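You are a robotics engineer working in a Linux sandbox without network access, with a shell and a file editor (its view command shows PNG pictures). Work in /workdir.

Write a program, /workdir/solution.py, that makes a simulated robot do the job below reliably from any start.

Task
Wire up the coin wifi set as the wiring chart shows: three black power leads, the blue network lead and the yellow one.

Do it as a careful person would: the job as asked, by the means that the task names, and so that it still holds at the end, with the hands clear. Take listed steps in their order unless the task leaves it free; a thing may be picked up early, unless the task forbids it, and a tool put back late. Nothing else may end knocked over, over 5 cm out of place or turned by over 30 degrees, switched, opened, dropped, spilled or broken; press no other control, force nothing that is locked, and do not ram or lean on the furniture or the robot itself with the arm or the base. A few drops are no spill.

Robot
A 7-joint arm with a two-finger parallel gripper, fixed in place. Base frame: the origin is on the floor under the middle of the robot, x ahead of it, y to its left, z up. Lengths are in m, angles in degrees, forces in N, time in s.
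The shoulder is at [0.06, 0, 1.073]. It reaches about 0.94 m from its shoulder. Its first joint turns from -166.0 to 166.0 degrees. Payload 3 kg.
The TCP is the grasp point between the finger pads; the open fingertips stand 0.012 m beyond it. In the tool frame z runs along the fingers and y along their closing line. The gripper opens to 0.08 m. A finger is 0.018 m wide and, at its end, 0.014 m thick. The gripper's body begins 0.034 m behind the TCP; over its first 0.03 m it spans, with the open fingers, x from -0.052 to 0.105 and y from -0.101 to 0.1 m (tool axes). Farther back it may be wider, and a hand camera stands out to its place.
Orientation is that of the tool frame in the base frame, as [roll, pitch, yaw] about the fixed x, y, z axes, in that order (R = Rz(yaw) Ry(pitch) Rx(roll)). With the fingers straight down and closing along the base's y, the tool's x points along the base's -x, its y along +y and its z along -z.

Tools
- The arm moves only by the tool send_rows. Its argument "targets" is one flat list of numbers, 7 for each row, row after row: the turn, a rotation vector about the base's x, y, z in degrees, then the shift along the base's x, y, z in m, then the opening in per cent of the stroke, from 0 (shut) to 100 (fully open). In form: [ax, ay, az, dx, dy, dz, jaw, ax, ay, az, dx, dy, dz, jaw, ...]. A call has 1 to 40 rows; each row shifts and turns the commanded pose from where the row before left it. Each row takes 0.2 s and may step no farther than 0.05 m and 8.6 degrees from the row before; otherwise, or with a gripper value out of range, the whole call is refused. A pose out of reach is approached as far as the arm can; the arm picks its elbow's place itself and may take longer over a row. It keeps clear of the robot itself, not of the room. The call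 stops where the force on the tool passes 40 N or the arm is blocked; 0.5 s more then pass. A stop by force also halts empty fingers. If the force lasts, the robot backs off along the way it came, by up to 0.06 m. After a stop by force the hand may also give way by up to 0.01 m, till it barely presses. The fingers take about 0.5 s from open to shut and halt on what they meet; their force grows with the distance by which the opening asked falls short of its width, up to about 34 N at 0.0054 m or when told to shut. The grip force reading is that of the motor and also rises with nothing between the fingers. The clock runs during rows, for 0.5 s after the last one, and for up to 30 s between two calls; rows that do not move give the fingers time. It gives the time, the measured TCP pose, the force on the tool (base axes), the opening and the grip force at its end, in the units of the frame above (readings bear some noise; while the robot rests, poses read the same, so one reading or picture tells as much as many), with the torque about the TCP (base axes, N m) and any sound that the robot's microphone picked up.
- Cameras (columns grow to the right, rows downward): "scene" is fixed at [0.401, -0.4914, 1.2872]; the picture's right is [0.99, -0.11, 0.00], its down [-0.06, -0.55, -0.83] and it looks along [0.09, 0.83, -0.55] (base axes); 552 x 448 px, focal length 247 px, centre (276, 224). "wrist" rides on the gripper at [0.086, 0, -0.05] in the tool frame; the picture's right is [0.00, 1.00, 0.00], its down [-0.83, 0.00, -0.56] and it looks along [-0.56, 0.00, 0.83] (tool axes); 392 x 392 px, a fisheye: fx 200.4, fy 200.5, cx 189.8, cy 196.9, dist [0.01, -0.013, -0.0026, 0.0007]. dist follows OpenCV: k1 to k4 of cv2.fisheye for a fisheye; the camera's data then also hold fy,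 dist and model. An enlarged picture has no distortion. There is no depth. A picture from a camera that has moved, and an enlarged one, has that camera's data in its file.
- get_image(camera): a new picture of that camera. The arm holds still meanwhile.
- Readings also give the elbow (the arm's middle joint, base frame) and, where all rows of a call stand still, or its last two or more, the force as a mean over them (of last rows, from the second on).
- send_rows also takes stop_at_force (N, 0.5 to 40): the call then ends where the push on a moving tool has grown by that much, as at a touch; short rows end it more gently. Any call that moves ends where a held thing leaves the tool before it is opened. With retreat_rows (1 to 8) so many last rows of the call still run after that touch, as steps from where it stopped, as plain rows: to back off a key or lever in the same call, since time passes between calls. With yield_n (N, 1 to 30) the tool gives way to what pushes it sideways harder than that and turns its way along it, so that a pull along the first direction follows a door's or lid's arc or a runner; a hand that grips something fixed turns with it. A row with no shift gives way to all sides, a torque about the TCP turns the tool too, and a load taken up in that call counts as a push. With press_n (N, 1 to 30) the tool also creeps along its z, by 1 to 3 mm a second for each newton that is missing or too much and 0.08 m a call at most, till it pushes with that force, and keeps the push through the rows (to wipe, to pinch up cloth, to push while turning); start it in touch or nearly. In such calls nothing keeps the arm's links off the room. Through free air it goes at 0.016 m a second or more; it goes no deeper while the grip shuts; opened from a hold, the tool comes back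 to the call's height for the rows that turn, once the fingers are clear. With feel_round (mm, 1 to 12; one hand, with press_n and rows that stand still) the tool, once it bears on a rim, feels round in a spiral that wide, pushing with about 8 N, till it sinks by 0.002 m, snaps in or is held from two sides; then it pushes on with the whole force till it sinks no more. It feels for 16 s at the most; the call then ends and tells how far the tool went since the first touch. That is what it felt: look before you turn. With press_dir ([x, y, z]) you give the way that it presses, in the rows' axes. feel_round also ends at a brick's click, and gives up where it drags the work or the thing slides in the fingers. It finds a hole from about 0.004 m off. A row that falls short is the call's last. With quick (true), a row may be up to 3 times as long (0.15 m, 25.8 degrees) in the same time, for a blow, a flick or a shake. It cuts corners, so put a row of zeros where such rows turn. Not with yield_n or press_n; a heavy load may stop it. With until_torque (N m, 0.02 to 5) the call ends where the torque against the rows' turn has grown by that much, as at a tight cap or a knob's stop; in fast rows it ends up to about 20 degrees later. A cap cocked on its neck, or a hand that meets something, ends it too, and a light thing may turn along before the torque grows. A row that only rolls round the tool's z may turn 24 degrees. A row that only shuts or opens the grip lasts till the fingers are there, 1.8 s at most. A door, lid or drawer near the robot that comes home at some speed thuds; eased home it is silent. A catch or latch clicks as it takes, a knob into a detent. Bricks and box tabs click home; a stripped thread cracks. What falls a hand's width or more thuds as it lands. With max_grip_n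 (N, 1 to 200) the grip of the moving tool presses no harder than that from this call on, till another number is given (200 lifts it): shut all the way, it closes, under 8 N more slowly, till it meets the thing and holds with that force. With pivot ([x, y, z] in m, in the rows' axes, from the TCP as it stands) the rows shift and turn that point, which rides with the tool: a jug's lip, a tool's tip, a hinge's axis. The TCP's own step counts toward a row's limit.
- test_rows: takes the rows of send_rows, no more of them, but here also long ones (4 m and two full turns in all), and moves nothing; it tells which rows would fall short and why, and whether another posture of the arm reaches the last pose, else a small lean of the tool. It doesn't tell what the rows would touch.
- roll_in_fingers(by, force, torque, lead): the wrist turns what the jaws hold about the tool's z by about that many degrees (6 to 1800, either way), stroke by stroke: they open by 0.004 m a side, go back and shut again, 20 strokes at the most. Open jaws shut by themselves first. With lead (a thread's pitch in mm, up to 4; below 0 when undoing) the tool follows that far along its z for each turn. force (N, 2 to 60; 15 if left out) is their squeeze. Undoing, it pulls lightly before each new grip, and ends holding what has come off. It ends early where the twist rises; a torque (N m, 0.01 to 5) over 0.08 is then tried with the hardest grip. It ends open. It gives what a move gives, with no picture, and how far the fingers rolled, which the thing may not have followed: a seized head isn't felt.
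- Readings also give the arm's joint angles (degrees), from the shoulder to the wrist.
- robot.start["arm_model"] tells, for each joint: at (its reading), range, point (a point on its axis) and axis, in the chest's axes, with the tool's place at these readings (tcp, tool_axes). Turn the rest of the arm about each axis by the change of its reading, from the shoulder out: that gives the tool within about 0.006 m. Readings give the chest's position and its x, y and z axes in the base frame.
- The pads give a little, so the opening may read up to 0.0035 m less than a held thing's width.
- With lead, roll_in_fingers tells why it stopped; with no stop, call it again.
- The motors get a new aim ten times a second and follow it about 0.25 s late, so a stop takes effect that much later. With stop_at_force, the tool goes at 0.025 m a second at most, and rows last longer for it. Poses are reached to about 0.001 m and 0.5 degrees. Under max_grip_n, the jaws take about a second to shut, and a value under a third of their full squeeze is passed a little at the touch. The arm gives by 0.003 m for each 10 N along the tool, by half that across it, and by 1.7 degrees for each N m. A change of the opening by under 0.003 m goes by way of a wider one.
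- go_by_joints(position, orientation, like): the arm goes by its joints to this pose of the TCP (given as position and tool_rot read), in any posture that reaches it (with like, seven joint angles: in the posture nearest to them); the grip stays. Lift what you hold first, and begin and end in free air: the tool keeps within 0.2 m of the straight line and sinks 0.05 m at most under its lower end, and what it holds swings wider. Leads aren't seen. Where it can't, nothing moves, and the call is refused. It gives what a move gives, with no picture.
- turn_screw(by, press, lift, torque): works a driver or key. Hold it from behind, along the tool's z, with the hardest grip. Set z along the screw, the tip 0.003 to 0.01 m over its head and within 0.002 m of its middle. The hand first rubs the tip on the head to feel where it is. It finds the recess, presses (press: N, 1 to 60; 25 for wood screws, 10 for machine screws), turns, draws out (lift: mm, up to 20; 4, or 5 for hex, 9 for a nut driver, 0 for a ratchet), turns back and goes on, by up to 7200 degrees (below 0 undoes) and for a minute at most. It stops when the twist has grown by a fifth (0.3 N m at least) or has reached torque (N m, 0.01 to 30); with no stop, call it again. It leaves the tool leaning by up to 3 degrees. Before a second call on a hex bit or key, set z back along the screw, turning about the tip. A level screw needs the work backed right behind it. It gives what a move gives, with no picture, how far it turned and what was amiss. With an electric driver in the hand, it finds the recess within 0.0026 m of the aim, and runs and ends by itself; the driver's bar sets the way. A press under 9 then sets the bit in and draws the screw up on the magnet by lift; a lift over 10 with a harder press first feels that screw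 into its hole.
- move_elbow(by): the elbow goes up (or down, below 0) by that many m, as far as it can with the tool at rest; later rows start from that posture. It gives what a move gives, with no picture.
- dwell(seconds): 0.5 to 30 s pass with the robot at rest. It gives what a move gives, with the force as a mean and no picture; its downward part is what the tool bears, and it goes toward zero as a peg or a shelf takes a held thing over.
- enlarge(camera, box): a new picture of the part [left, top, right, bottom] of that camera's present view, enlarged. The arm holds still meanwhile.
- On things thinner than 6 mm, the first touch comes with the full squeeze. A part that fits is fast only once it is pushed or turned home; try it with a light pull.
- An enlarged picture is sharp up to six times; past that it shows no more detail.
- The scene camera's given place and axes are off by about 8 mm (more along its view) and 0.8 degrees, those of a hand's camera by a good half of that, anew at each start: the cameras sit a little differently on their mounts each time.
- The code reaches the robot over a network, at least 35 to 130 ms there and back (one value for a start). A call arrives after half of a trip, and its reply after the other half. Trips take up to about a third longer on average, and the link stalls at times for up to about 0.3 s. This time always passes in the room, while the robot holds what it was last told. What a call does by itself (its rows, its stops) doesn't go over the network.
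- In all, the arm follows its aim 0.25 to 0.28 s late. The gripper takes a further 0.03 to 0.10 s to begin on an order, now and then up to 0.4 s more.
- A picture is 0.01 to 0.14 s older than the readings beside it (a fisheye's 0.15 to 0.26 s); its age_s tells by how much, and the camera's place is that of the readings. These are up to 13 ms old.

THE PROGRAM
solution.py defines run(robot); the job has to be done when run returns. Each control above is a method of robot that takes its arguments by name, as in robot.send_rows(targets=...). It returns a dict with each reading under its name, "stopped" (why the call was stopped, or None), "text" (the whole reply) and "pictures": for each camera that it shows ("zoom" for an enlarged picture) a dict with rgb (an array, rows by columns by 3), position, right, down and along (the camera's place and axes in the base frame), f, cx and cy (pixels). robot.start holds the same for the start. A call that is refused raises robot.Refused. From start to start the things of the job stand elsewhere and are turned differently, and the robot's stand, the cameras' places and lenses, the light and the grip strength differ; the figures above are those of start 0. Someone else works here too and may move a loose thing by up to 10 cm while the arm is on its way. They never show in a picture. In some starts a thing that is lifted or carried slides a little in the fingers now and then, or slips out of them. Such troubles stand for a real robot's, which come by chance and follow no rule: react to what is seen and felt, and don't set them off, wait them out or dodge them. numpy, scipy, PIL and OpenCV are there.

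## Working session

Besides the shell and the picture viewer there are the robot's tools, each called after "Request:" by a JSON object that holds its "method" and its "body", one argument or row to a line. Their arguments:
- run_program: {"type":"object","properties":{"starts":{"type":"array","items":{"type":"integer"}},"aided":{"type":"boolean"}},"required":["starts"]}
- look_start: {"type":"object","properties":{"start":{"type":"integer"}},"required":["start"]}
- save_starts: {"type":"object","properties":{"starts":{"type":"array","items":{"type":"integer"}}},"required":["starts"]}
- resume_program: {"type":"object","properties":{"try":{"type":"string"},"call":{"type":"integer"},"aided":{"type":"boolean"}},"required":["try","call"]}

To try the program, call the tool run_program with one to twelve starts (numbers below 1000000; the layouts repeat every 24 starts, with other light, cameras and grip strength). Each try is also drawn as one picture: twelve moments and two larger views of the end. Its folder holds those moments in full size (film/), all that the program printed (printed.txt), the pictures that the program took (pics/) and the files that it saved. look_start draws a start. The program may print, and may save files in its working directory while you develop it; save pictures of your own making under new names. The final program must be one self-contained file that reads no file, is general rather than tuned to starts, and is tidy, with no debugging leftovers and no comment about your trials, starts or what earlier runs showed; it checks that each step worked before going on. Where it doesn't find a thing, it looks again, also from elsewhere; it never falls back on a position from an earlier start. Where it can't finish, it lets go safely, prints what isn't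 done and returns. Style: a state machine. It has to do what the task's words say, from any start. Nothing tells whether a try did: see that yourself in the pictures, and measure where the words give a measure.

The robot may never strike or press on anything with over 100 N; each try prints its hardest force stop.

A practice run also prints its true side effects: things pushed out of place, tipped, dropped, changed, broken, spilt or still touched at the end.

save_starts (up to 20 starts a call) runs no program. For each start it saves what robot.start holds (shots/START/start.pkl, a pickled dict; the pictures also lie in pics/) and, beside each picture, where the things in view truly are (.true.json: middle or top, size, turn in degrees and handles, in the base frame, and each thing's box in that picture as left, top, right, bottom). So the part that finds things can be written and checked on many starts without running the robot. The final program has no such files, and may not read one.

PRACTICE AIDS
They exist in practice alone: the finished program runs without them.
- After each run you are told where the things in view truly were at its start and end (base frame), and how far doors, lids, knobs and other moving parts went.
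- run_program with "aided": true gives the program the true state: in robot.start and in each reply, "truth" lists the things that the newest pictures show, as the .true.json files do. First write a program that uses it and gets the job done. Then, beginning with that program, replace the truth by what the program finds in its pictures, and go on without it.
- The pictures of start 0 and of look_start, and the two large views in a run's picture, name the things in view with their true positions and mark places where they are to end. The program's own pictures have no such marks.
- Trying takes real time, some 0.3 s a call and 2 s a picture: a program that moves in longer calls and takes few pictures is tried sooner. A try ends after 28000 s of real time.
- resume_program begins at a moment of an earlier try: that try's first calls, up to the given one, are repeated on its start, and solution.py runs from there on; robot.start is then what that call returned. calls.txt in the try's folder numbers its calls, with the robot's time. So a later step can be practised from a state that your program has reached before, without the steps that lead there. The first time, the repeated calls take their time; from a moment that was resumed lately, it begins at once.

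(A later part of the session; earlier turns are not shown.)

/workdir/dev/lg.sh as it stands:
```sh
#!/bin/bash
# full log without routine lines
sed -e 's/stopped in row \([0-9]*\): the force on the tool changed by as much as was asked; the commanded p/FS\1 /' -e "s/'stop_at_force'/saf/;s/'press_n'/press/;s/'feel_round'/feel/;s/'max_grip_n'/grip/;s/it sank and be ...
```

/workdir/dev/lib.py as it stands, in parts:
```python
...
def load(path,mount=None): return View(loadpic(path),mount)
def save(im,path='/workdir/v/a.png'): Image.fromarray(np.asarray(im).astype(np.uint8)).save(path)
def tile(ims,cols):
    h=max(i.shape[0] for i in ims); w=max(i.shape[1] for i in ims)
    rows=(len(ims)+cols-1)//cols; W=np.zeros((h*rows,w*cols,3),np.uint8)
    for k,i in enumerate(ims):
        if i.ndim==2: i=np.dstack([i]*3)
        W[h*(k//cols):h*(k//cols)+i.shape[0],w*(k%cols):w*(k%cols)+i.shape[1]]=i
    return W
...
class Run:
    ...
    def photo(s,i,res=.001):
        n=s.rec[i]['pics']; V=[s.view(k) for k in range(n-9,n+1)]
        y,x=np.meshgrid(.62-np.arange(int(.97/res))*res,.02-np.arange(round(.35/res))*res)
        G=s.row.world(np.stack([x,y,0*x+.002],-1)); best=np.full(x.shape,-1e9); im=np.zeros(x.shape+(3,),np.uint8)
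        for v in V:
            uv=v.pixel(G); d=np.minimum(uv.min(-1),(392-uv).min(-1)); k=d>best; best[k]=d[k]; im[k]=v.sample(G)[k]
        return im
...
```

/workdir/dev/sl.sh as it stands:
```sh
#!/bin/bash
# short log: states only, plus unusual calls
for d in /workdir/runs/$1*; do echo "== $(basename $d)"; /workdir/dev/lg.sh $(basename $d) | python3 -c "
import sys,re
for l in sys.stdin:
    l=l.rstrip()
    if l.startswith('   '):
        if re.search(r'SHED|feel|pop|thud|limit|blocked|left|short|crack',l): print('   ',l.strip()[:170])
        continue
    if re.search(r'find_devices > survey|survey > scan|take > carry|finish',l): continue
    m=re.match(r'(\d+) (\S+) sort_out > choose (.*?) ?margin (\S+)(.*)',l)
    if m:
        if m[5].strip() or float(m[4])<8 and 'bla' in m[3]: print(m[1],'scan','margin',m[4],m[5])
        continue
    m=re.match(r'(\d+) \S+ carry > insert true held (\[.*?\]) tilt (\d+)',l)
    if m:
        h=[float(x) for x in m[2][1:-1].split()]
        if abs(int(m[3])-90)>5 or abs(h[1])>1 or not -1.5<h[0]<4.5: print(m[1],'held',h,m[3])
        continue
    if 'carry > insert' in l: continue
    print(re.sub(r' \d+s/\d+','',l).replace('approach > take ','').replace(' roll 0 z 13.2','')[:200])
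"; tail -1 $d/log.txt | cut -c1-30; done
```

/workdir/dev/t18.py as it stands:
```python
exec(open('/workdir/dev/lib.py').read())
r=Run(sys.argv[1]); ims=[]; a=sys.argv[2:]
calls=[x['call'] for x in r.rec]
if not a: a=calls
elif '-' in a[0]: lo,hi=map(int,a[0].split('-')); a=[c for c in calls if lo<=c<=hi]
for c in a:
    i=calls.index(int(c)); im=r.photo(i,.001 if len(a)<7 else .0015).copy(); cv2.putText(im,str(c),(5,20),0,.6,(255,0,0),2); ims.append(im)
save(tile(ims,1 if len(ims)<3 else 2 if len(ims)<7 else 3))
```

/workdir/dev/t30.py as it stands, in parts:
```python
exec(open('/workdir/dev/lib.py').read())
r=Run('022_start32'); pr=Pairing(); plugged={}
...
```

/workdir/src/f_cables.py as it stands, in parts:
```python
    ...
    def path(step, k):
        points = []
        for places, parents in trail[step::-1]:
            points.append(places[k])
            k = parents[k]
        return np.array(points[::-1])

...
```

```bash
cd /workdir; dev/sl.sh 026_start42; python3 dev/t18.py 026_start42 0-330; cp v/a.png v/a42.png; cat dev/lib.py
```

```text
== 026_start42
49 bla(-141,7,86|0.52) -> aerial 24 V cost 0.0  roll 0 z 13.6
    70 send {press: 18, feel: 4} [ -14.6 -232.7   33.5] F [-0.4 -0.1  0. ] 0.0106 stopped in row 10: sank  snap
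92 bla(-103,122,-98|0.69) -> hub 9 V cost 0.1  roll 0 z 13.6
131 bla(-63,116,-98|0.69) -> modem 9 V cost 1.6  PITCH 5 roll 4 z 15.9
    SHED [-99.6 118.4 121.2] [-97.5  55.    0.1]
173 bla(-185,-52,62|0.44) -> hub 24 V cost 0.0  roll 0 z 13.6
211 bla(-206,97,-94|0.65) -> hub 5 V cost 0.0  roll 0 z 13.6
253 bla(-242,102,-102|0.61) -> timer 5 V cost 0.4  roll 0 z 13.6
303 brush > scan blu(-123,165,-58|0.94) way [ 0. -0.  0.] 0.045
328 brush > scan blu(-116,165,-55|0.97) way [ 0. -0.  0.] 0.045
352 brush > scan blu(-112,194,-42|0.95) way [ 0. -0.  0.] 0.045
369 blu(-117,159,-57|0.97) -> modem LAN cost 4.7  roll 8 z 19.0
    SHED [-118.2  157.4  120.7] [-56.3  55.2   0.1]
    392 send {press: 18, feel: 4} [-11.3 390.2  41. ] F [-2.   1.1  0.8] 0.0138 stopped in row 10: sank  snap
410 choose > unplug
    420 send {} [-50.5 390.   31.5] F [0.1 0.4 0.6] 0.0142  pop
420 unplug > hoist
427 hoist > carry landing blu(-210,-40,-99|-0.60)
435 held [6.3, -0.1, -6.0] 88
454 scan margin 16.7  SIDE [[-170.1, 151.0]]
458 yel(-97,-14,100|0.86) -> None cost 1.5  roll -4 z 15.5
468 take > lay_down gap 0.0142 held [ 2.6  0.  -9.2]
473 lay_down > scan to yel(-190,-60,132|-0.77) at [-189.4  -61.1]
486 scan margin 16.7  SIDE [[-170.1, 151.0]]
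490 blu(-170,151,-65|0.73) -> timer NET IN cost 3.7  roll 0 z 16.6
499 take > scan gap 0.0796 held [ 2.6  0.  -9.2]
512 scan margin 16.7  SIDE [[-163.0, 149.6]]
524 brush > scan blu(-165,151,-54|0.47) way [ 0. -0.  0.] 0.045
537 scan margin 16.7  SIDE [[-163.0, 149.6]]
541 blu(-164,150,-55|0.47) -> timer NET IN cost 0.0  roll 0 z 13.6
554 take > lay_down gap 0.011 held [  1.2   0.  -14.6]
555 lay_down > tip_over to blu(-210,130,-64|-0.26) at [-210.   131.4]
562 tip_over > scan at [-232.1  119.5   74.6] [-64.5  -0.1  25. ]
576 scan margin 16.7  SIDE [[-203.3, 126.3]]
580 blu(-203,127,-52|0.71) -> timer NET IN cost 0.0  roll 0 z 13.6
593 take > lay_down gap 0.0104 held [  2.5   0.  -14.7]
594 lay_down > tip_over to blu(-170,160,-43|-0.20) at [-169.9  160.9]
601 tip_over > scan at [-153.2  178.4   75.2] [-42.9  -0.2 -25.2]
614 scan margin 16.7  SIDE [[-159.4, 171.5]]
618 blu(-161,171,-40|0.78) -> timer NET IN cost 2.9  roll 0 z 16.6
    SHED [-161.7  172.5  112.6] [-40.2  48.1   0. ]
632 take > lay_down gap 0.0109 held [  1.6   0.  -14.4]
633 lay_down > tip_over to blu(-200,130,-51|-0.27) at [-199.8  130.1]
640 tip_over > scan at [-219.4  115.5   75.2] [-50.8  -0.1  24.8]
654 scan margin 16.7  SIDE [[-213.2, 119.2]]
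658 blu(-215,119,-64|0.72) -> timer NET IN cost 0.0  roll 0 z 13.6
671 take > lay_down gap 0.0107 held [  2.2   0.  -14.4]
672 lay_down > tip_over to blu(-240,90,-72|-0.38) at [-240.6   89.6]
679 tip_over > scan at [-237.2   91.5   74.1] [-72.    0.2 -25. ]
692 sort_out > None blu(-246,87,-80|0.70) yel(-58,-8,95|0.88) yel(-192,-59,134|0.76)  margin 16.7 SIDE [[-244.3, 86.7]]
692 870s/1038 sort_out > None 
import glob, json, os, pickle, sys, time
from PIL import Image
for _f in sorted(glob.glob('/workdir/src/*.py')):
    exec(compile(open(_f).read(), _f, 'exec'))
def loadpic(path):
    path=path.replace('.png','')
    d=json.load(open(path+'.json')); d['rgb']=np.array(Image.open(path+'.png').convert('RGB')); return d
def load(path,mount=None): return View(loadpic(path),mount)
def save(im,path='/workdir/v/a.png'): Image.fromarray(np.asarray(im).astype(np.uint8)).save(path)
def tile(ims,cols):
    h=max(i.shape[0] for i in ims); w=max(i.shape[1] for i in ims)
    rows=(len(ims)+cols-1)//cols; W=np.zeros((h*rows,w*cols,3),np.uint8)
    for k,i in enumerate(ims):
        if i.ndim==2: i=np.dstack([i]*3)
        W[h*(k//cols):h*(k//cols)+i.shape[0],w*(k%cols):w*(k%cols)+i.shape[1]]=i
    return W
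np.set_printoptions(precision=4,suppress=True,linewidth=170)
class Run:
    def __init__(s,name):
        s.dir=sorted(glob.glob(f'/workdir/runs/{name}*'))[-1]; s.rec=pickle.load(open(s.dir+'/rec.pkl','rb'))
        s.files=[f for f in sorted(glob.glob(s.dir+'/pics/*.png'),key=lambda f:int(os.path.basename(f).split('_')[0])) if not os.path.basename(f).startswith('000')]
        r=s.rec[0]; s.row=Frame(r['o'],r['yaw']); s.mount=r['mount']
    def view(s,k): return load(s.files[k-1],s.mount)
    def sheet(s,i):
        n=s.rec[i]['pics']; return Sheet([s.view(k) for k in range(n-9,n+1)],s.row,(-.31,-.42),(0.005,.68),.0006)
    def plugged(s,i): return {k:seated(c,k) for k,c in s.rec[i]['plugged'].items()}
    def loose(s,i,sh):
        L=[]
        for c,n in dict(black=6,blue=2,yellow=2).items():
            t=[p for p in s.plugged(i).values() if p.colour==c]
            if len(t)<n: L+=find_plugs(sh,c,n-len(t),t)
        return L
    def photo(s,i,res=.001):
        n=s.rec[i]['pics']; V=[s.view(k) for k in range(n-9,n+1)]
        y,x=np.meshgrid(.62-np.arange(int(.97/res))*res,.02-np.arange(round(.35/res))*res)
        G=s.row.world(np.stack([x,y,0*x+.002],-1)); best=np.full(x.shape,-1e9); im=np.zeros(x.shape+(3,),np.uint8)
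        for v in V:
            uv=v.pixel(G); d=np.minimum(uv.min(-1),(392-uv).min(-1)); k=d>best; best[k]=d[k]; im[k]=v.sample(G)[k]
        return im
def pl(p): return p and f"{p.colour[:3]}({p.p[0]*1000:.0f},{p.p[1]*1000:.0f},{p.yaw:.0f}|{p.score:.2f})"
def show(sh):
    im=np.full(sh.shape+(3,),255.)
    for lay,c in ((sh.metal,(255,0,255)),(sh.ink['black'],(0,0,0)),(sh.ink['blue'],(0,80,255)),(sh.ink['yellow'],(230,180,0))):
        im=im*(1-lay[...,None])+lay[...,None]*c
    im[sh.seen==0]=(200,255,200)
    return np.ascontiguousarray(im.astype(np.uint8))
def draw(sh,P,im):
    for p in P:
        for part in p.parts():
            k=(sh.flat(part)-sh.lo)/sh.res
            cv2.polylines(im,[cv2.convexHull(np.round(k[:,::-1]*8).astype(np.int32))],True,(255,0,0),1,cv2.LINE_AA,3)
    return im
import ctypes
_c = ctypes.CDLL('libc.so.6'); _c.mallopt(-3, 32 << 20); _c.mallopt(-1, 1 << 30); cv2.setNumThreads(1)
```

View /workdir/v/a42.png

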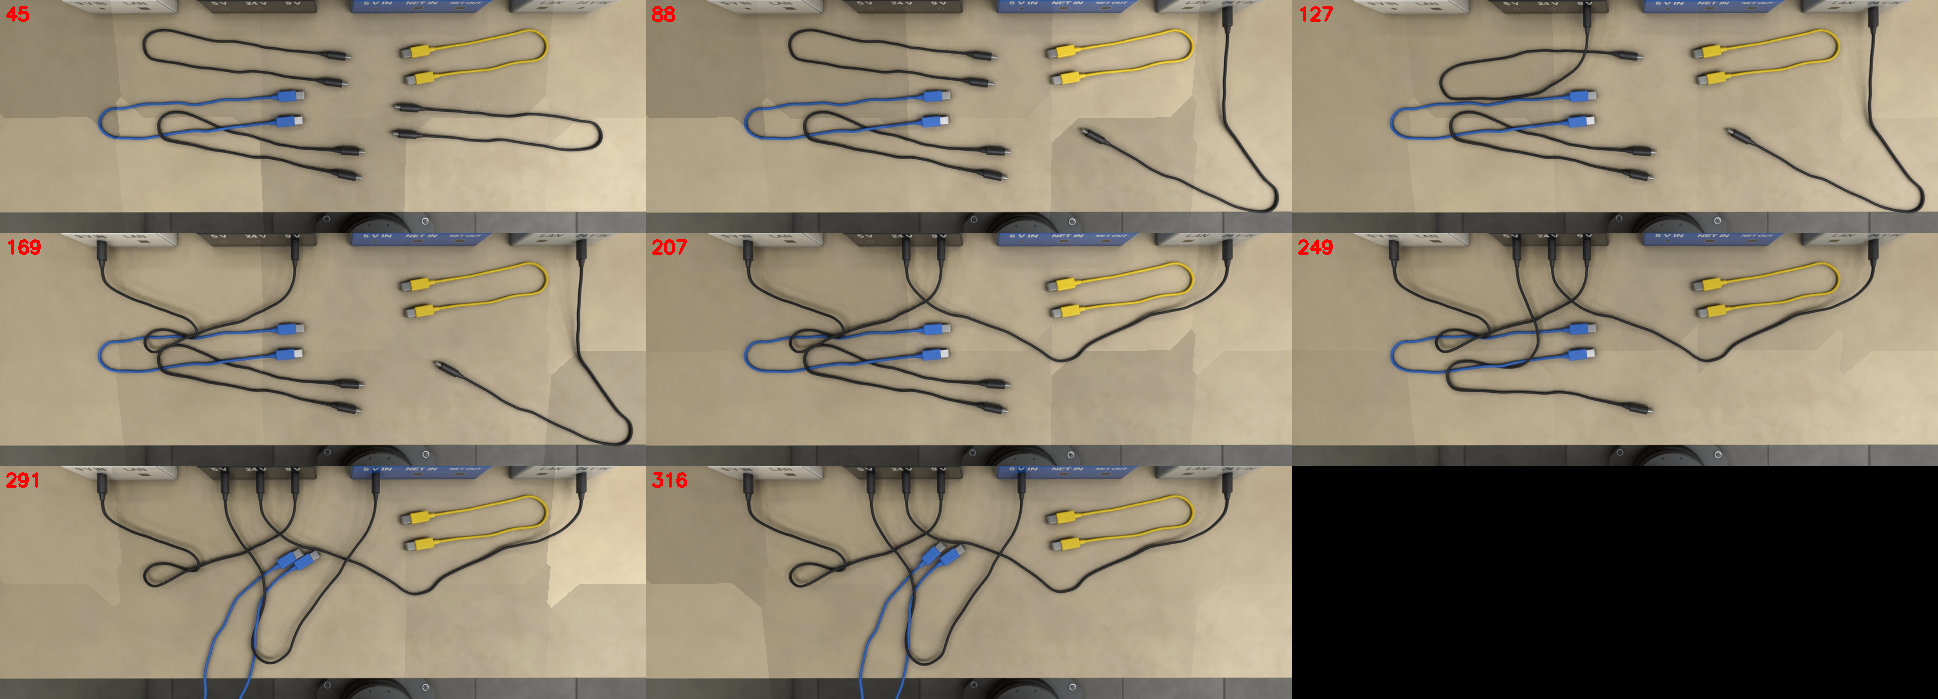

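```bash
cd /workdir; ls runs | awk -F_start '{a[$1]=a[$1]" "$2} END{for(k in a) print k, a[k]}' | sort | tail -14; cat > dev/t40.py <<'E'
exec(open('/workdir/dev/lib.py').read())
best={}
for d in sorted(glob.glob('/workdir/runs/0[12]*')):
    if os.path.exists(d+'/rec.pkl') and int(os.path.basename(d)[:3])>=18: best[int(d.split('start')[1])%24]=os.path.basename(d)
print(sorted(best.items()))
for half in (0,1):
    ims=[]
    for k in range(12*half,12*half+12):
        if k not in best: continue
        r=Run(best[k]); im=r.photo(0,.0015).copy(); cv2.putText(im,f'{k}',(5,20),0,.6,(255,0,0),2); ims.append(im)
    save(tile(ims,3),f'/workdir/v/l{half}.png')
E
python3 dev/t40.py
```

```text
015  27
016  27 34
017  27 34
018  25 26 28 29
019  25 30 31 32 33 41
020  31 32
021  25 31 32 41
022  31 32 35 36 37 41
023  37
024  32
025  25 26 28 30 32 37
026  32 34 35 37 38 39 40 42 43 44 45 47
027  25 26 28 30 32 38 40 44
028  25 28 30 32 38 40 44 47
[(1, '025_start25'), (2, '025_start26'), (4, '025_start28'), (5, '018_start29'), (6, '025_start30'), (7, '022_start31'), (8, '026_start32'), (9, '019_start33'), (10, '026_start34'), (11, '026_start35'), (12, '022_start36'), (13, '026_start37'), (14, '026_start38'), (15, '026_start39'), (16, '026_start40'), (17, '022_start41'), (18, '026_start42'), (19, '026_start43'), (20, '026_start44'), (21, '026_start45'), (23, '026_start47')]
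```

View /workdir/v/l0.png

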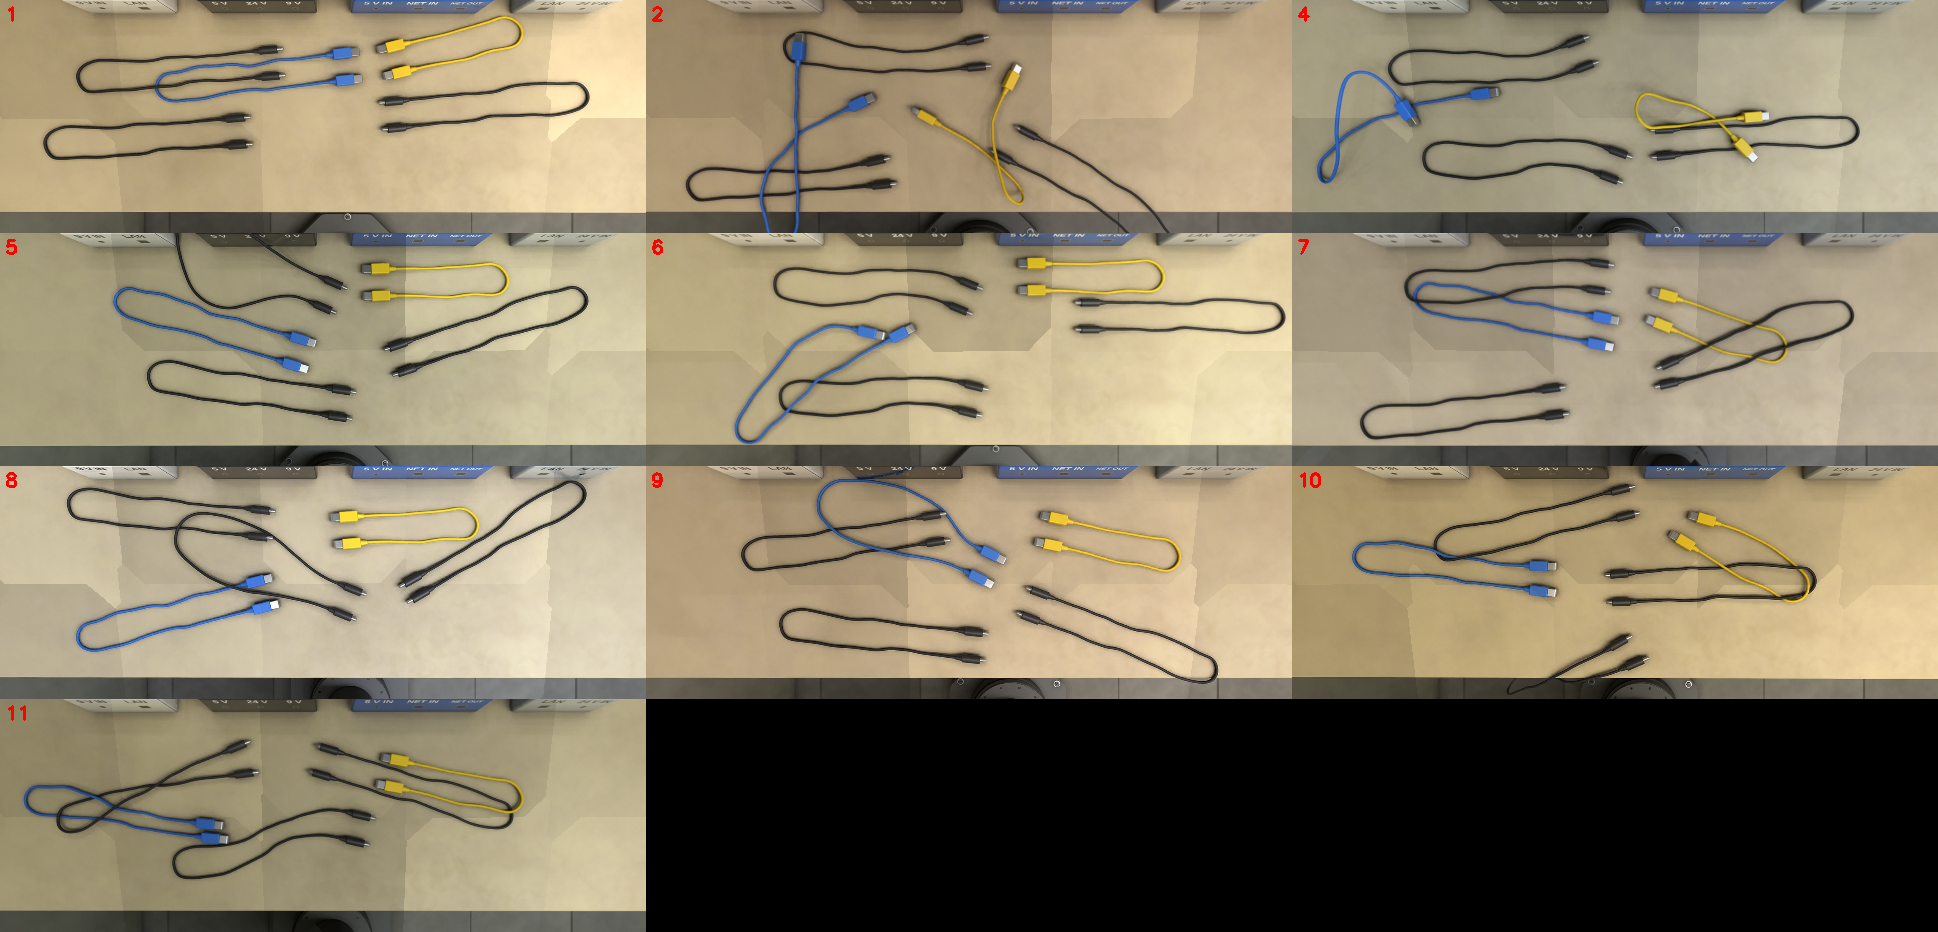

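View /workdir/v/l1.png

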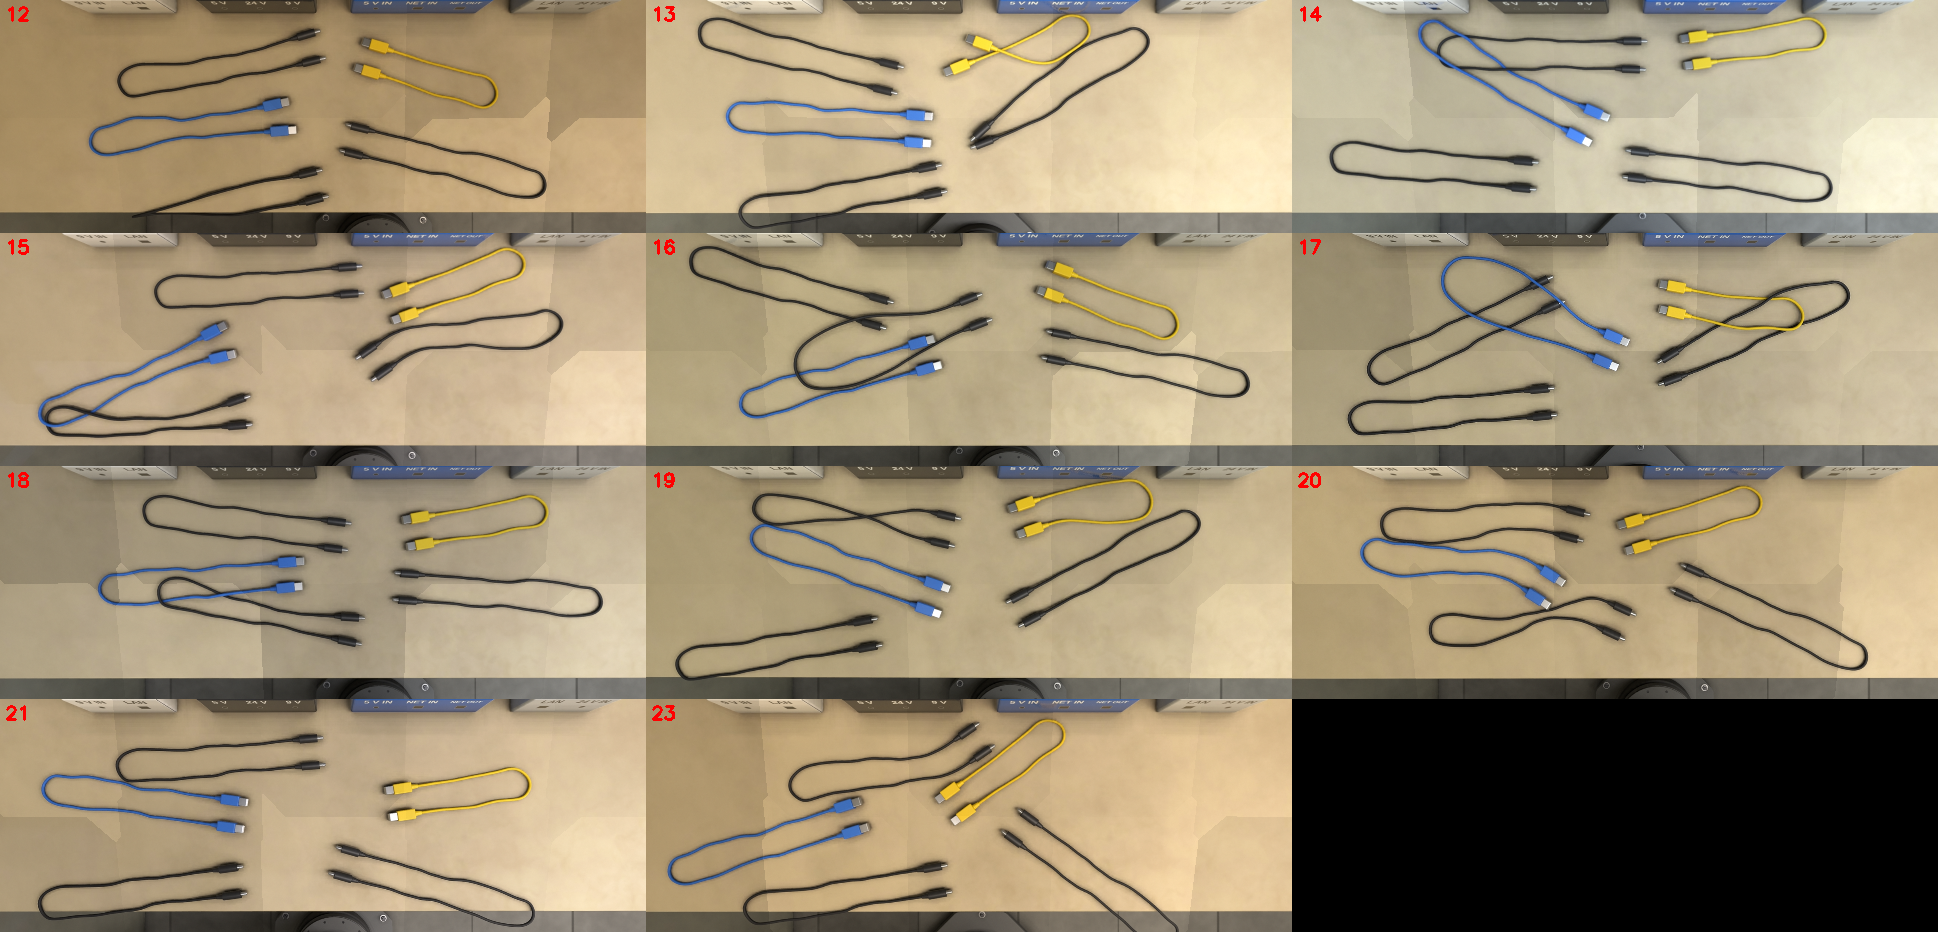

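```bash
cd /workdir; dev/sl.sh 026_start34 | head -40; python3 dev/t18.py 026_start34 0-380; cp v/a.png v/a34.png; dev/sl.sh 026_start37 | head -30; python3 dev/t18.py 026_start37 0-300; cp v/a.png v/a37.png
```

```text
== 026_start34
48 bla(-245,131,-60|0.54) -> hub 5 V cost 0.0  roll 0 z 13.6
90 bla(-141,130,95|0.64) -> aerial 24 V cost 0.0  roll 0 z 13.6
133 bla(-55,122,-76|0.70) -> modem 9 V cost 2.6  roll 8 z 16.8
143 take > hoist gap 0.0108 held [  1.4   0.  -11.5]
150 hoist > carry landing bla(-130,10,-89|-2.85)
179 scan margin 0.8  MISSING
183 bla(-151,73,-89|0.63) -> hub 9 V cost 0.0  roll 0 z 13.6
221 scan margin 1.9  MISPAIRED MISSING
221 choose > unplug
    231 send {} [-51.2 175.4  31.9] F [-0.3 -0.6  0.1] 0.0114  pop
231 unplug > lay_down
237 lay_down > scan to bla(-180,390,61|-1.48) at [-179.7  388.9]
251 scan margin 1.9  MISPAIRED MISSING
255 bla(-195,115,96|0.58) -> hub 24 V cost 0.0  roll 0 z 13.6
292 scan margin 1.9  MISPAIRED MISSING
296 bla(-178,400,39|0.58) -> timer 5 V cost 0.0  roll 0 z 13.6
314 held [1.8, -0.6, -5.2] 84
    316 send {press: 18, feel: 4} [-15.   60.1  32.6] F [0.2 1.1 0.3] 0.0111 stopped in row 10: sank  snap
334 scan margin 1.9  RAISED [([-298.7, 94.6, 10.0], 109)] MISSING
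334 choose > scan
347 scan margin 1.9  RAISED [([-298.7, 94.6, 10.0], 109)] MISSING
359 pinch > shift bla(-153,-3,0|0.00) s 18 at [-138.8   36.7] gap 0.0037
    365 send {grip: 200} [-189.1   57.6   74.9] F [ 0.1 -0.8  0.1] 0.08  thud
365 shift > scan to bla(-210,20,-118|-0.28) at [-189.1   57.6]
378 scan margin 1.9  MISSING
378 choose > scan
391 scan margin 1.9  MISSING
401 pinch > shift bla(-185,8,0|0.00) s 18 at [-165.6   45.8] gap 0.0034
407 shift > scan to bla(-230,30,-124|-0.19) at [-193.3   67.9]
420 scan margin 1.9  MISSING
420 choose > scan
433 scan margin 1.9  MISSING
445 pinch > shift bla(-191,10,0|0.00) s 39 at [-163.5   65.9] gap 0.0037
451 shift > scan to bla(-240,30,-122|-0.20) at [-180.2   81.8]
464 scan margin 1.6  MISSING
464 choose > scan
477 scan margin 1.1  MISSING
    485 send {grip: 200} [-153.2   85.4   12.5] F [ 0.8 -0.3  0.4] 0.0039 stopped in row 1: the force on the tool passed its limit at 40 N (the readings are from af
485 pinch > shift bla(-182,5,0|0.00) s 66 at [-153.5   85.4] gap 0.0039
== 026_start37
48 bla(-114,265,-104|0.60) -> hub 5 V cost 0.3  roll 0 z 13.6
55 take > hoist gap 0.0108 held [ 2.   0.  -7.5]
    58 send {saf: 5} [-172.5  266.5  615.6] F [-0.2 -2.2 -0.8] 0.0109  thud, thud, thud
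63 hoist > carry landing bla(-130,-180,-89|-2.09)
92 scan margin 6.5  MISSING
96 pinch > choose bla(-193,113,113|0.62) s 18 at [-175.9   71.1] gap 0.0139
101 pinch > choose bla(-175,117,133|0.46) s 45 at [-126.5   63.8] gap 0.0139
111 pinch > shift bla(-175,117,133|0.46) s 66 at [-112.2   48.3] gap 0.0036
117 shift > scan to bla(-230,70,140|-0.31) at [-160.8   12.6]
130 scan margin 11.9  MISSING
134 bla(-191,111,120|0.53) -> aerial 24 V cost 0.0  roll 0 z 13.6
    SHED [-190.1  108.9  120.4] [119.9  55.2   0. ]
173 scan margin 0.0  MISSING
177 bla(-178,-208,-120|0.42) -> timer 5 V cost 0.0  roll 0 z 13.6
214 scan margin 0.0  MISSING
214 choose > scan
227 scan margin 0.0  RAISED [([-323.9, 20.6, -77.2], 15)] MISSING
238 pinch > shift bla(-104,241,0|0.00) s 18 at [-105.3  198.7] gap 0.0036
243 shift > scan to bla(-230,170,140|-0.73) at [-107.4  169.5]
256 scan margin 0.0  RAISED [([-16.2, 272.9, 25.8], 90)] MISSING
256 choose > scan
269 scan margin 0.0  RAISED [([-16.2, 272.9, 25.8], 90), ([-323.9, 20.6, -77.2], 15)] MISSING
269 choose > unplug
    276 send {} [ -49.1 -232.6   31.3] F [ 0.1 -0.1 -0.2] 0.0108  pop
276 unplug > hoist
279 hoist > lay_down landing bla(-140,130,90|-1.45)
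285 lay_down > scan to bla(-190,-160,34|-0.22) at [-189.6 -159.8]
298 scan margin 0.0  MISSING
298 choose > scan
```

View /workdir/v/a34.png

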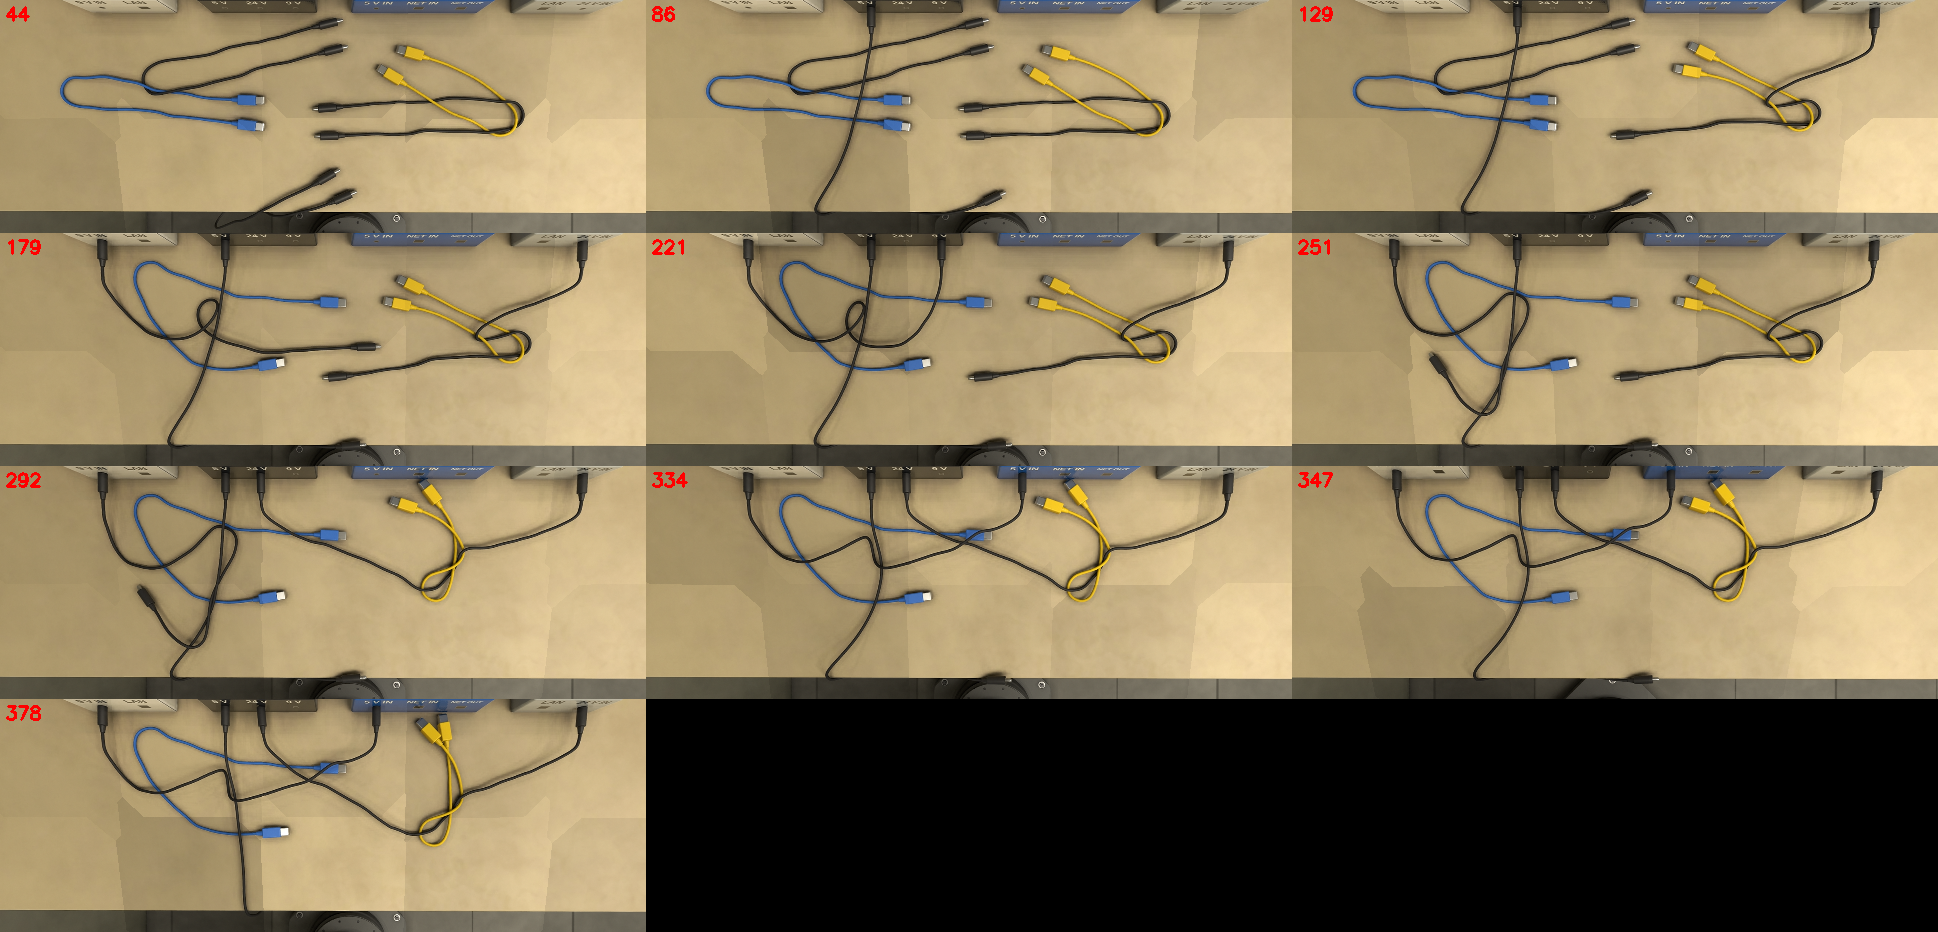

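View /workdir/v/a37.png

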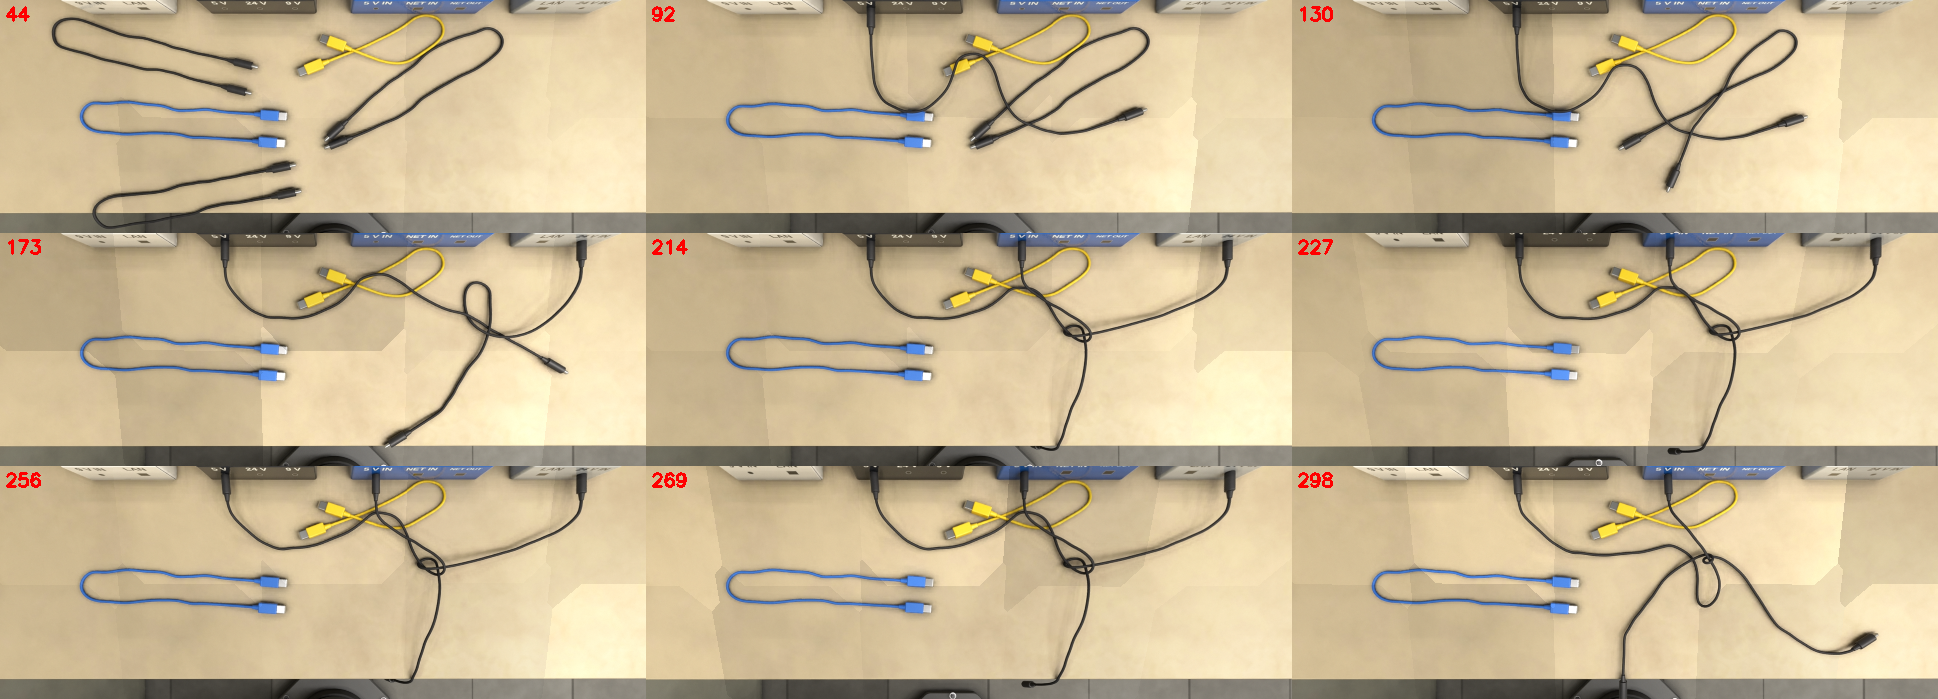

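```bash
cd /workdir; for s in 34 37; do grep -v '^   ' runs/026_start$s/log.txt | head -14 | cut -c1-230; done; grep -v '^   ' runs/023_start37/log.txt | head -12 | cut -c1-230; head -60 runs/026_start37/calls.txt | cut -c1-100; python3 - <<'E'
import pickle,glob
for s in (34,36,37,45,47,26,43):
    d=pickle.load(open(f'/workdir/shots/{s}/start.pkl','rb')) if glob.glob(f'/workdir/shots/{s}/start.pkl') else None
    print(s, d and list(d.keys()))
E
ls shots
```

```text
4 6s/9 find_devices > survey 
31 29s/32 survey > scan [0.5120859086291744, 0.420465649832714, 0.7399741579729648] 45.02657941407757 [0.0007421694311248363, 0.0020470829018502763, 0.0005742860323036498, -0.009016808797751394, 0.0033455975785547033, -0.004067081
44 33s/74 sort_out > choose bla(-16,129,-76|0.72) bla(-55,121,-77|0.70) bla(-141,130,95|0.63) bla(-183,126,92|0.58) bla(-274,107,-68|0.55) bla(-244,131,-61|0.54) blu(-166,250,-97|0.87) blu(-130,250,-92|0.87) yel(-95,32,58|0.97) ye
44 33s/76 make_way > approach bla(-244,131,-61|0.54) -> hub 5 V cost 0.0  roll 0 z 13.6
48 46s/82 approach > take bla(-245,131,-60|0.54) -> hub 5 V cost 0.0  roll 0 z 13.6
57 58s/89 take > carry gap 0.0109 held [ 2.2  0.  -7.7]
66 68s/105 carry > insert true held [ 2.9  0.4 -7.4] tilt 90 pic 31 j [53.4, 42.3, 15.3, 106.1, -18.9, 34.0, 35.4]
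67 72s/110 insert > try_hold 
72 80s/115 try_hold > scan 
86 85s/137 sort_out > choose bla(-16,129,-76|0.75) bla(-55,121,-77|0.71) bla(-141,130,95|0.64) bla(-183,126,92|0.63) bla(-276,102,-65|0.55) blu(-166,250,-97|0.88) blu(-130,250,-92|0.88) yel(-95,32,58|0.99) yel(-61,1,73|0.94) | in 
86 85s/138 make_way > approach bla(-141,130,95|0.64) -> aerial 24 V cost 0.0  roll 0 z 13.6
90 95s/144 approach > take bla(-141,130,95|0.64) -> aerial 24 V cost 0.0  roll 0 z 13.6
100 108s/153 take > carry gap 0.0115 held [ 1.4  0.  -7.1]
110 121s/180 carry > insert true held [ 0.6 -0.4 -7.1] tilt 90 pic 46 j [29.2, 41.5, -8.0, 105.8, 9.5, 33.4, -29.9]
4 6s/11 find_devices > survey 
31 28s/33 survey > scan [0.5835200591072461, 0.4215160723851853, 0.7402292894607966] 45.01035262531126 [0.002588967055293028, -0.0032192289672348636, -0.0024788723120594304, -0.001574539411077127, 0.005007503783897842, 0.006278295
44 33s/58 sort_out > choose bla(-193,113,113|0.62) bla(-230,199,-80|0.61) bla(-114,265,-105|0.60) bla(-75,256,-105|0.57) bla(-269,191,-80|0.53) bla(-175,117,133|0.47) blu(-152,216,-94|0.90) blu(-192,219,-94|0.90) yel(-80,149,111|0
44 33s/64 make_way > approach bla(-114,265,-105|0.60) -> hub 5 V cost 0.3  roll 0 z 13.6
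48 47s/72 approach > take bla(-114,265,-104|0.60) -> hub 5 V cost 0.3  roll 0 z 13.6
55 58s/78 take > hoist gap 0.0108 held [ 2.   0.  -7.5]
63 105s/146 hoist > carry landing bla(-130,-180,-89|-2.09)
73 117s/165 carry > insert true held [ 2.5  0.4 -7.6] tilt 91 pic 31 j [61.3, 44.7, 1.6, 98.9, -2.1, 36.0, 19.1]
74 120s/171 insert > try_hold 
79 128s/177 try_hold > scan 
92 132s/192 sort_out > choose bla(-193,113,113|0.62) bla(-151,-106,-71|0.57) bla(-175,117,133|0.46) blu(-192,219,-94|0.90) blu(-153,216,-94|0.70) yel(-46,116,69|0.98) yel(-80,148,112|0.80) | in ['hub 5 V'] margin 6.5 MISSING
96 145s/201 pinch > choose bla(-193,113,113|0.62) s 18 at [-175.9   71.1] gap 0.0139
101 154s/208 pinch > choose bla(-175,117,133|0.46) s 45 at [-126.5   63.8] gap 0.0139
111 166s/221 pinch > shift bla(-175,117,133|0.46) s 66 at [-112.2   48.3] gap 0.0036
RESUME 022_start37:658
PEEK start pic 13 blu(-146,215,-86|0.91) [-146.9  212.5    5.5] 90 [0.74, 0.752]
TOUCH [-146.1  215.    23.6] [-0.1  1.   0. ]
PRESSED [-146.1  215.1   23.6] [-2.6 -0.7  5.9]
PEEK pressed pic 15 blu(-146,215,-86|0.92) [-146.9  212.5    5.5] 90 [0.74, 0.752]
TOUCH [-147.4  214.9   26.4] [-0.3  0.  -0.3]
PRESSED [-146.6  214.9   26. ] [ 0.2 -0.   3.5]
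PEEK rolled 1 pic 17 blu(-139,215,-85|0.94) [-139.8  212.5    5.5] 90 [0.74, 0.752]
TOUCH [-136.8  215.5   26.8] [-0.7 -0.4  0.4]
PRESSED [-136.8  215.5   26.8] [-1.2 -0.5  3.9]
PEEK rolled -1 pic 19 blu(-142,214,-90|0.96) [-143.3  211.8    5.5] 90 [0.74, 0.752]
TOUCH [-140.7  213.    26.9] [0.  0.1 0.6]
1 1.2 s send_rows
2 4.6 s send_rows
3 5.7 s dwell
4 5.7 s get_image
5 8.8 s send_rows
6 9.9 s dwell
7 9.9 s get_image
8 10.0 s enlarge
9 10.1 s enlarge
10 12.2 s send_rows
11 13.3 s dwell
12 13.3 s get_image
13 13.4 s enlarge
14 16.5 s send_rows
15 17.5 s dwell
16 17.6 s get_image
17 17.6 s enlarge
18 20.0 s send_rows
19 21.0 s dwell
20 21.1 s get_image
21 21.1 s enlarge
22 21.4 s enlarge
23 23.5 s send_rows
24 24.5 s dwell
25 24.6 s get_image
26 24.6 s enlarge
27 27.2 s send_rows
28 28.2 s dwell
29 28.2 s get_image
30 28.3 s enlarge
31 28.5 s enlarge
32 31.6 s send_rows
33 32.6 s dwell
34 32.7 s get_image
35 32.8 s enlarge
36 32.8 s enlarge
37 32.9 s enlarge
38 32.9 s enlarge
39 33.0 s enlarge
40 33.0 s enlarge
41 33.1 s enlarge
42 33.1 s enlarge
43 33.2 s enlarge
44 33.3 s enlarge
45 46.2 s send_rows
46 47.2 s dwell
47 47.2 s get_image
48 47.3 s enlarge
49 48.8 s send_rows
50 50.1 s send_rows
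51 53.1 s send_rows
52 53.8 s send_rows
53 55.6 s send_rows
54 56.5 s send_rows
55 57.9 s send_rows
56 62.5 s send_rows
57 65.3 s send_rows
58 84.8 s send_rows
59 89.4 s send_rows
60 92.6 s send_rows
34 None
36 None
37 None
45 None
47 None
26 None
43 None
0
1
10
11
12
13
14
15
16
17
18
19
2
20
21
22
23
3
4
5
6
7
8
9
```

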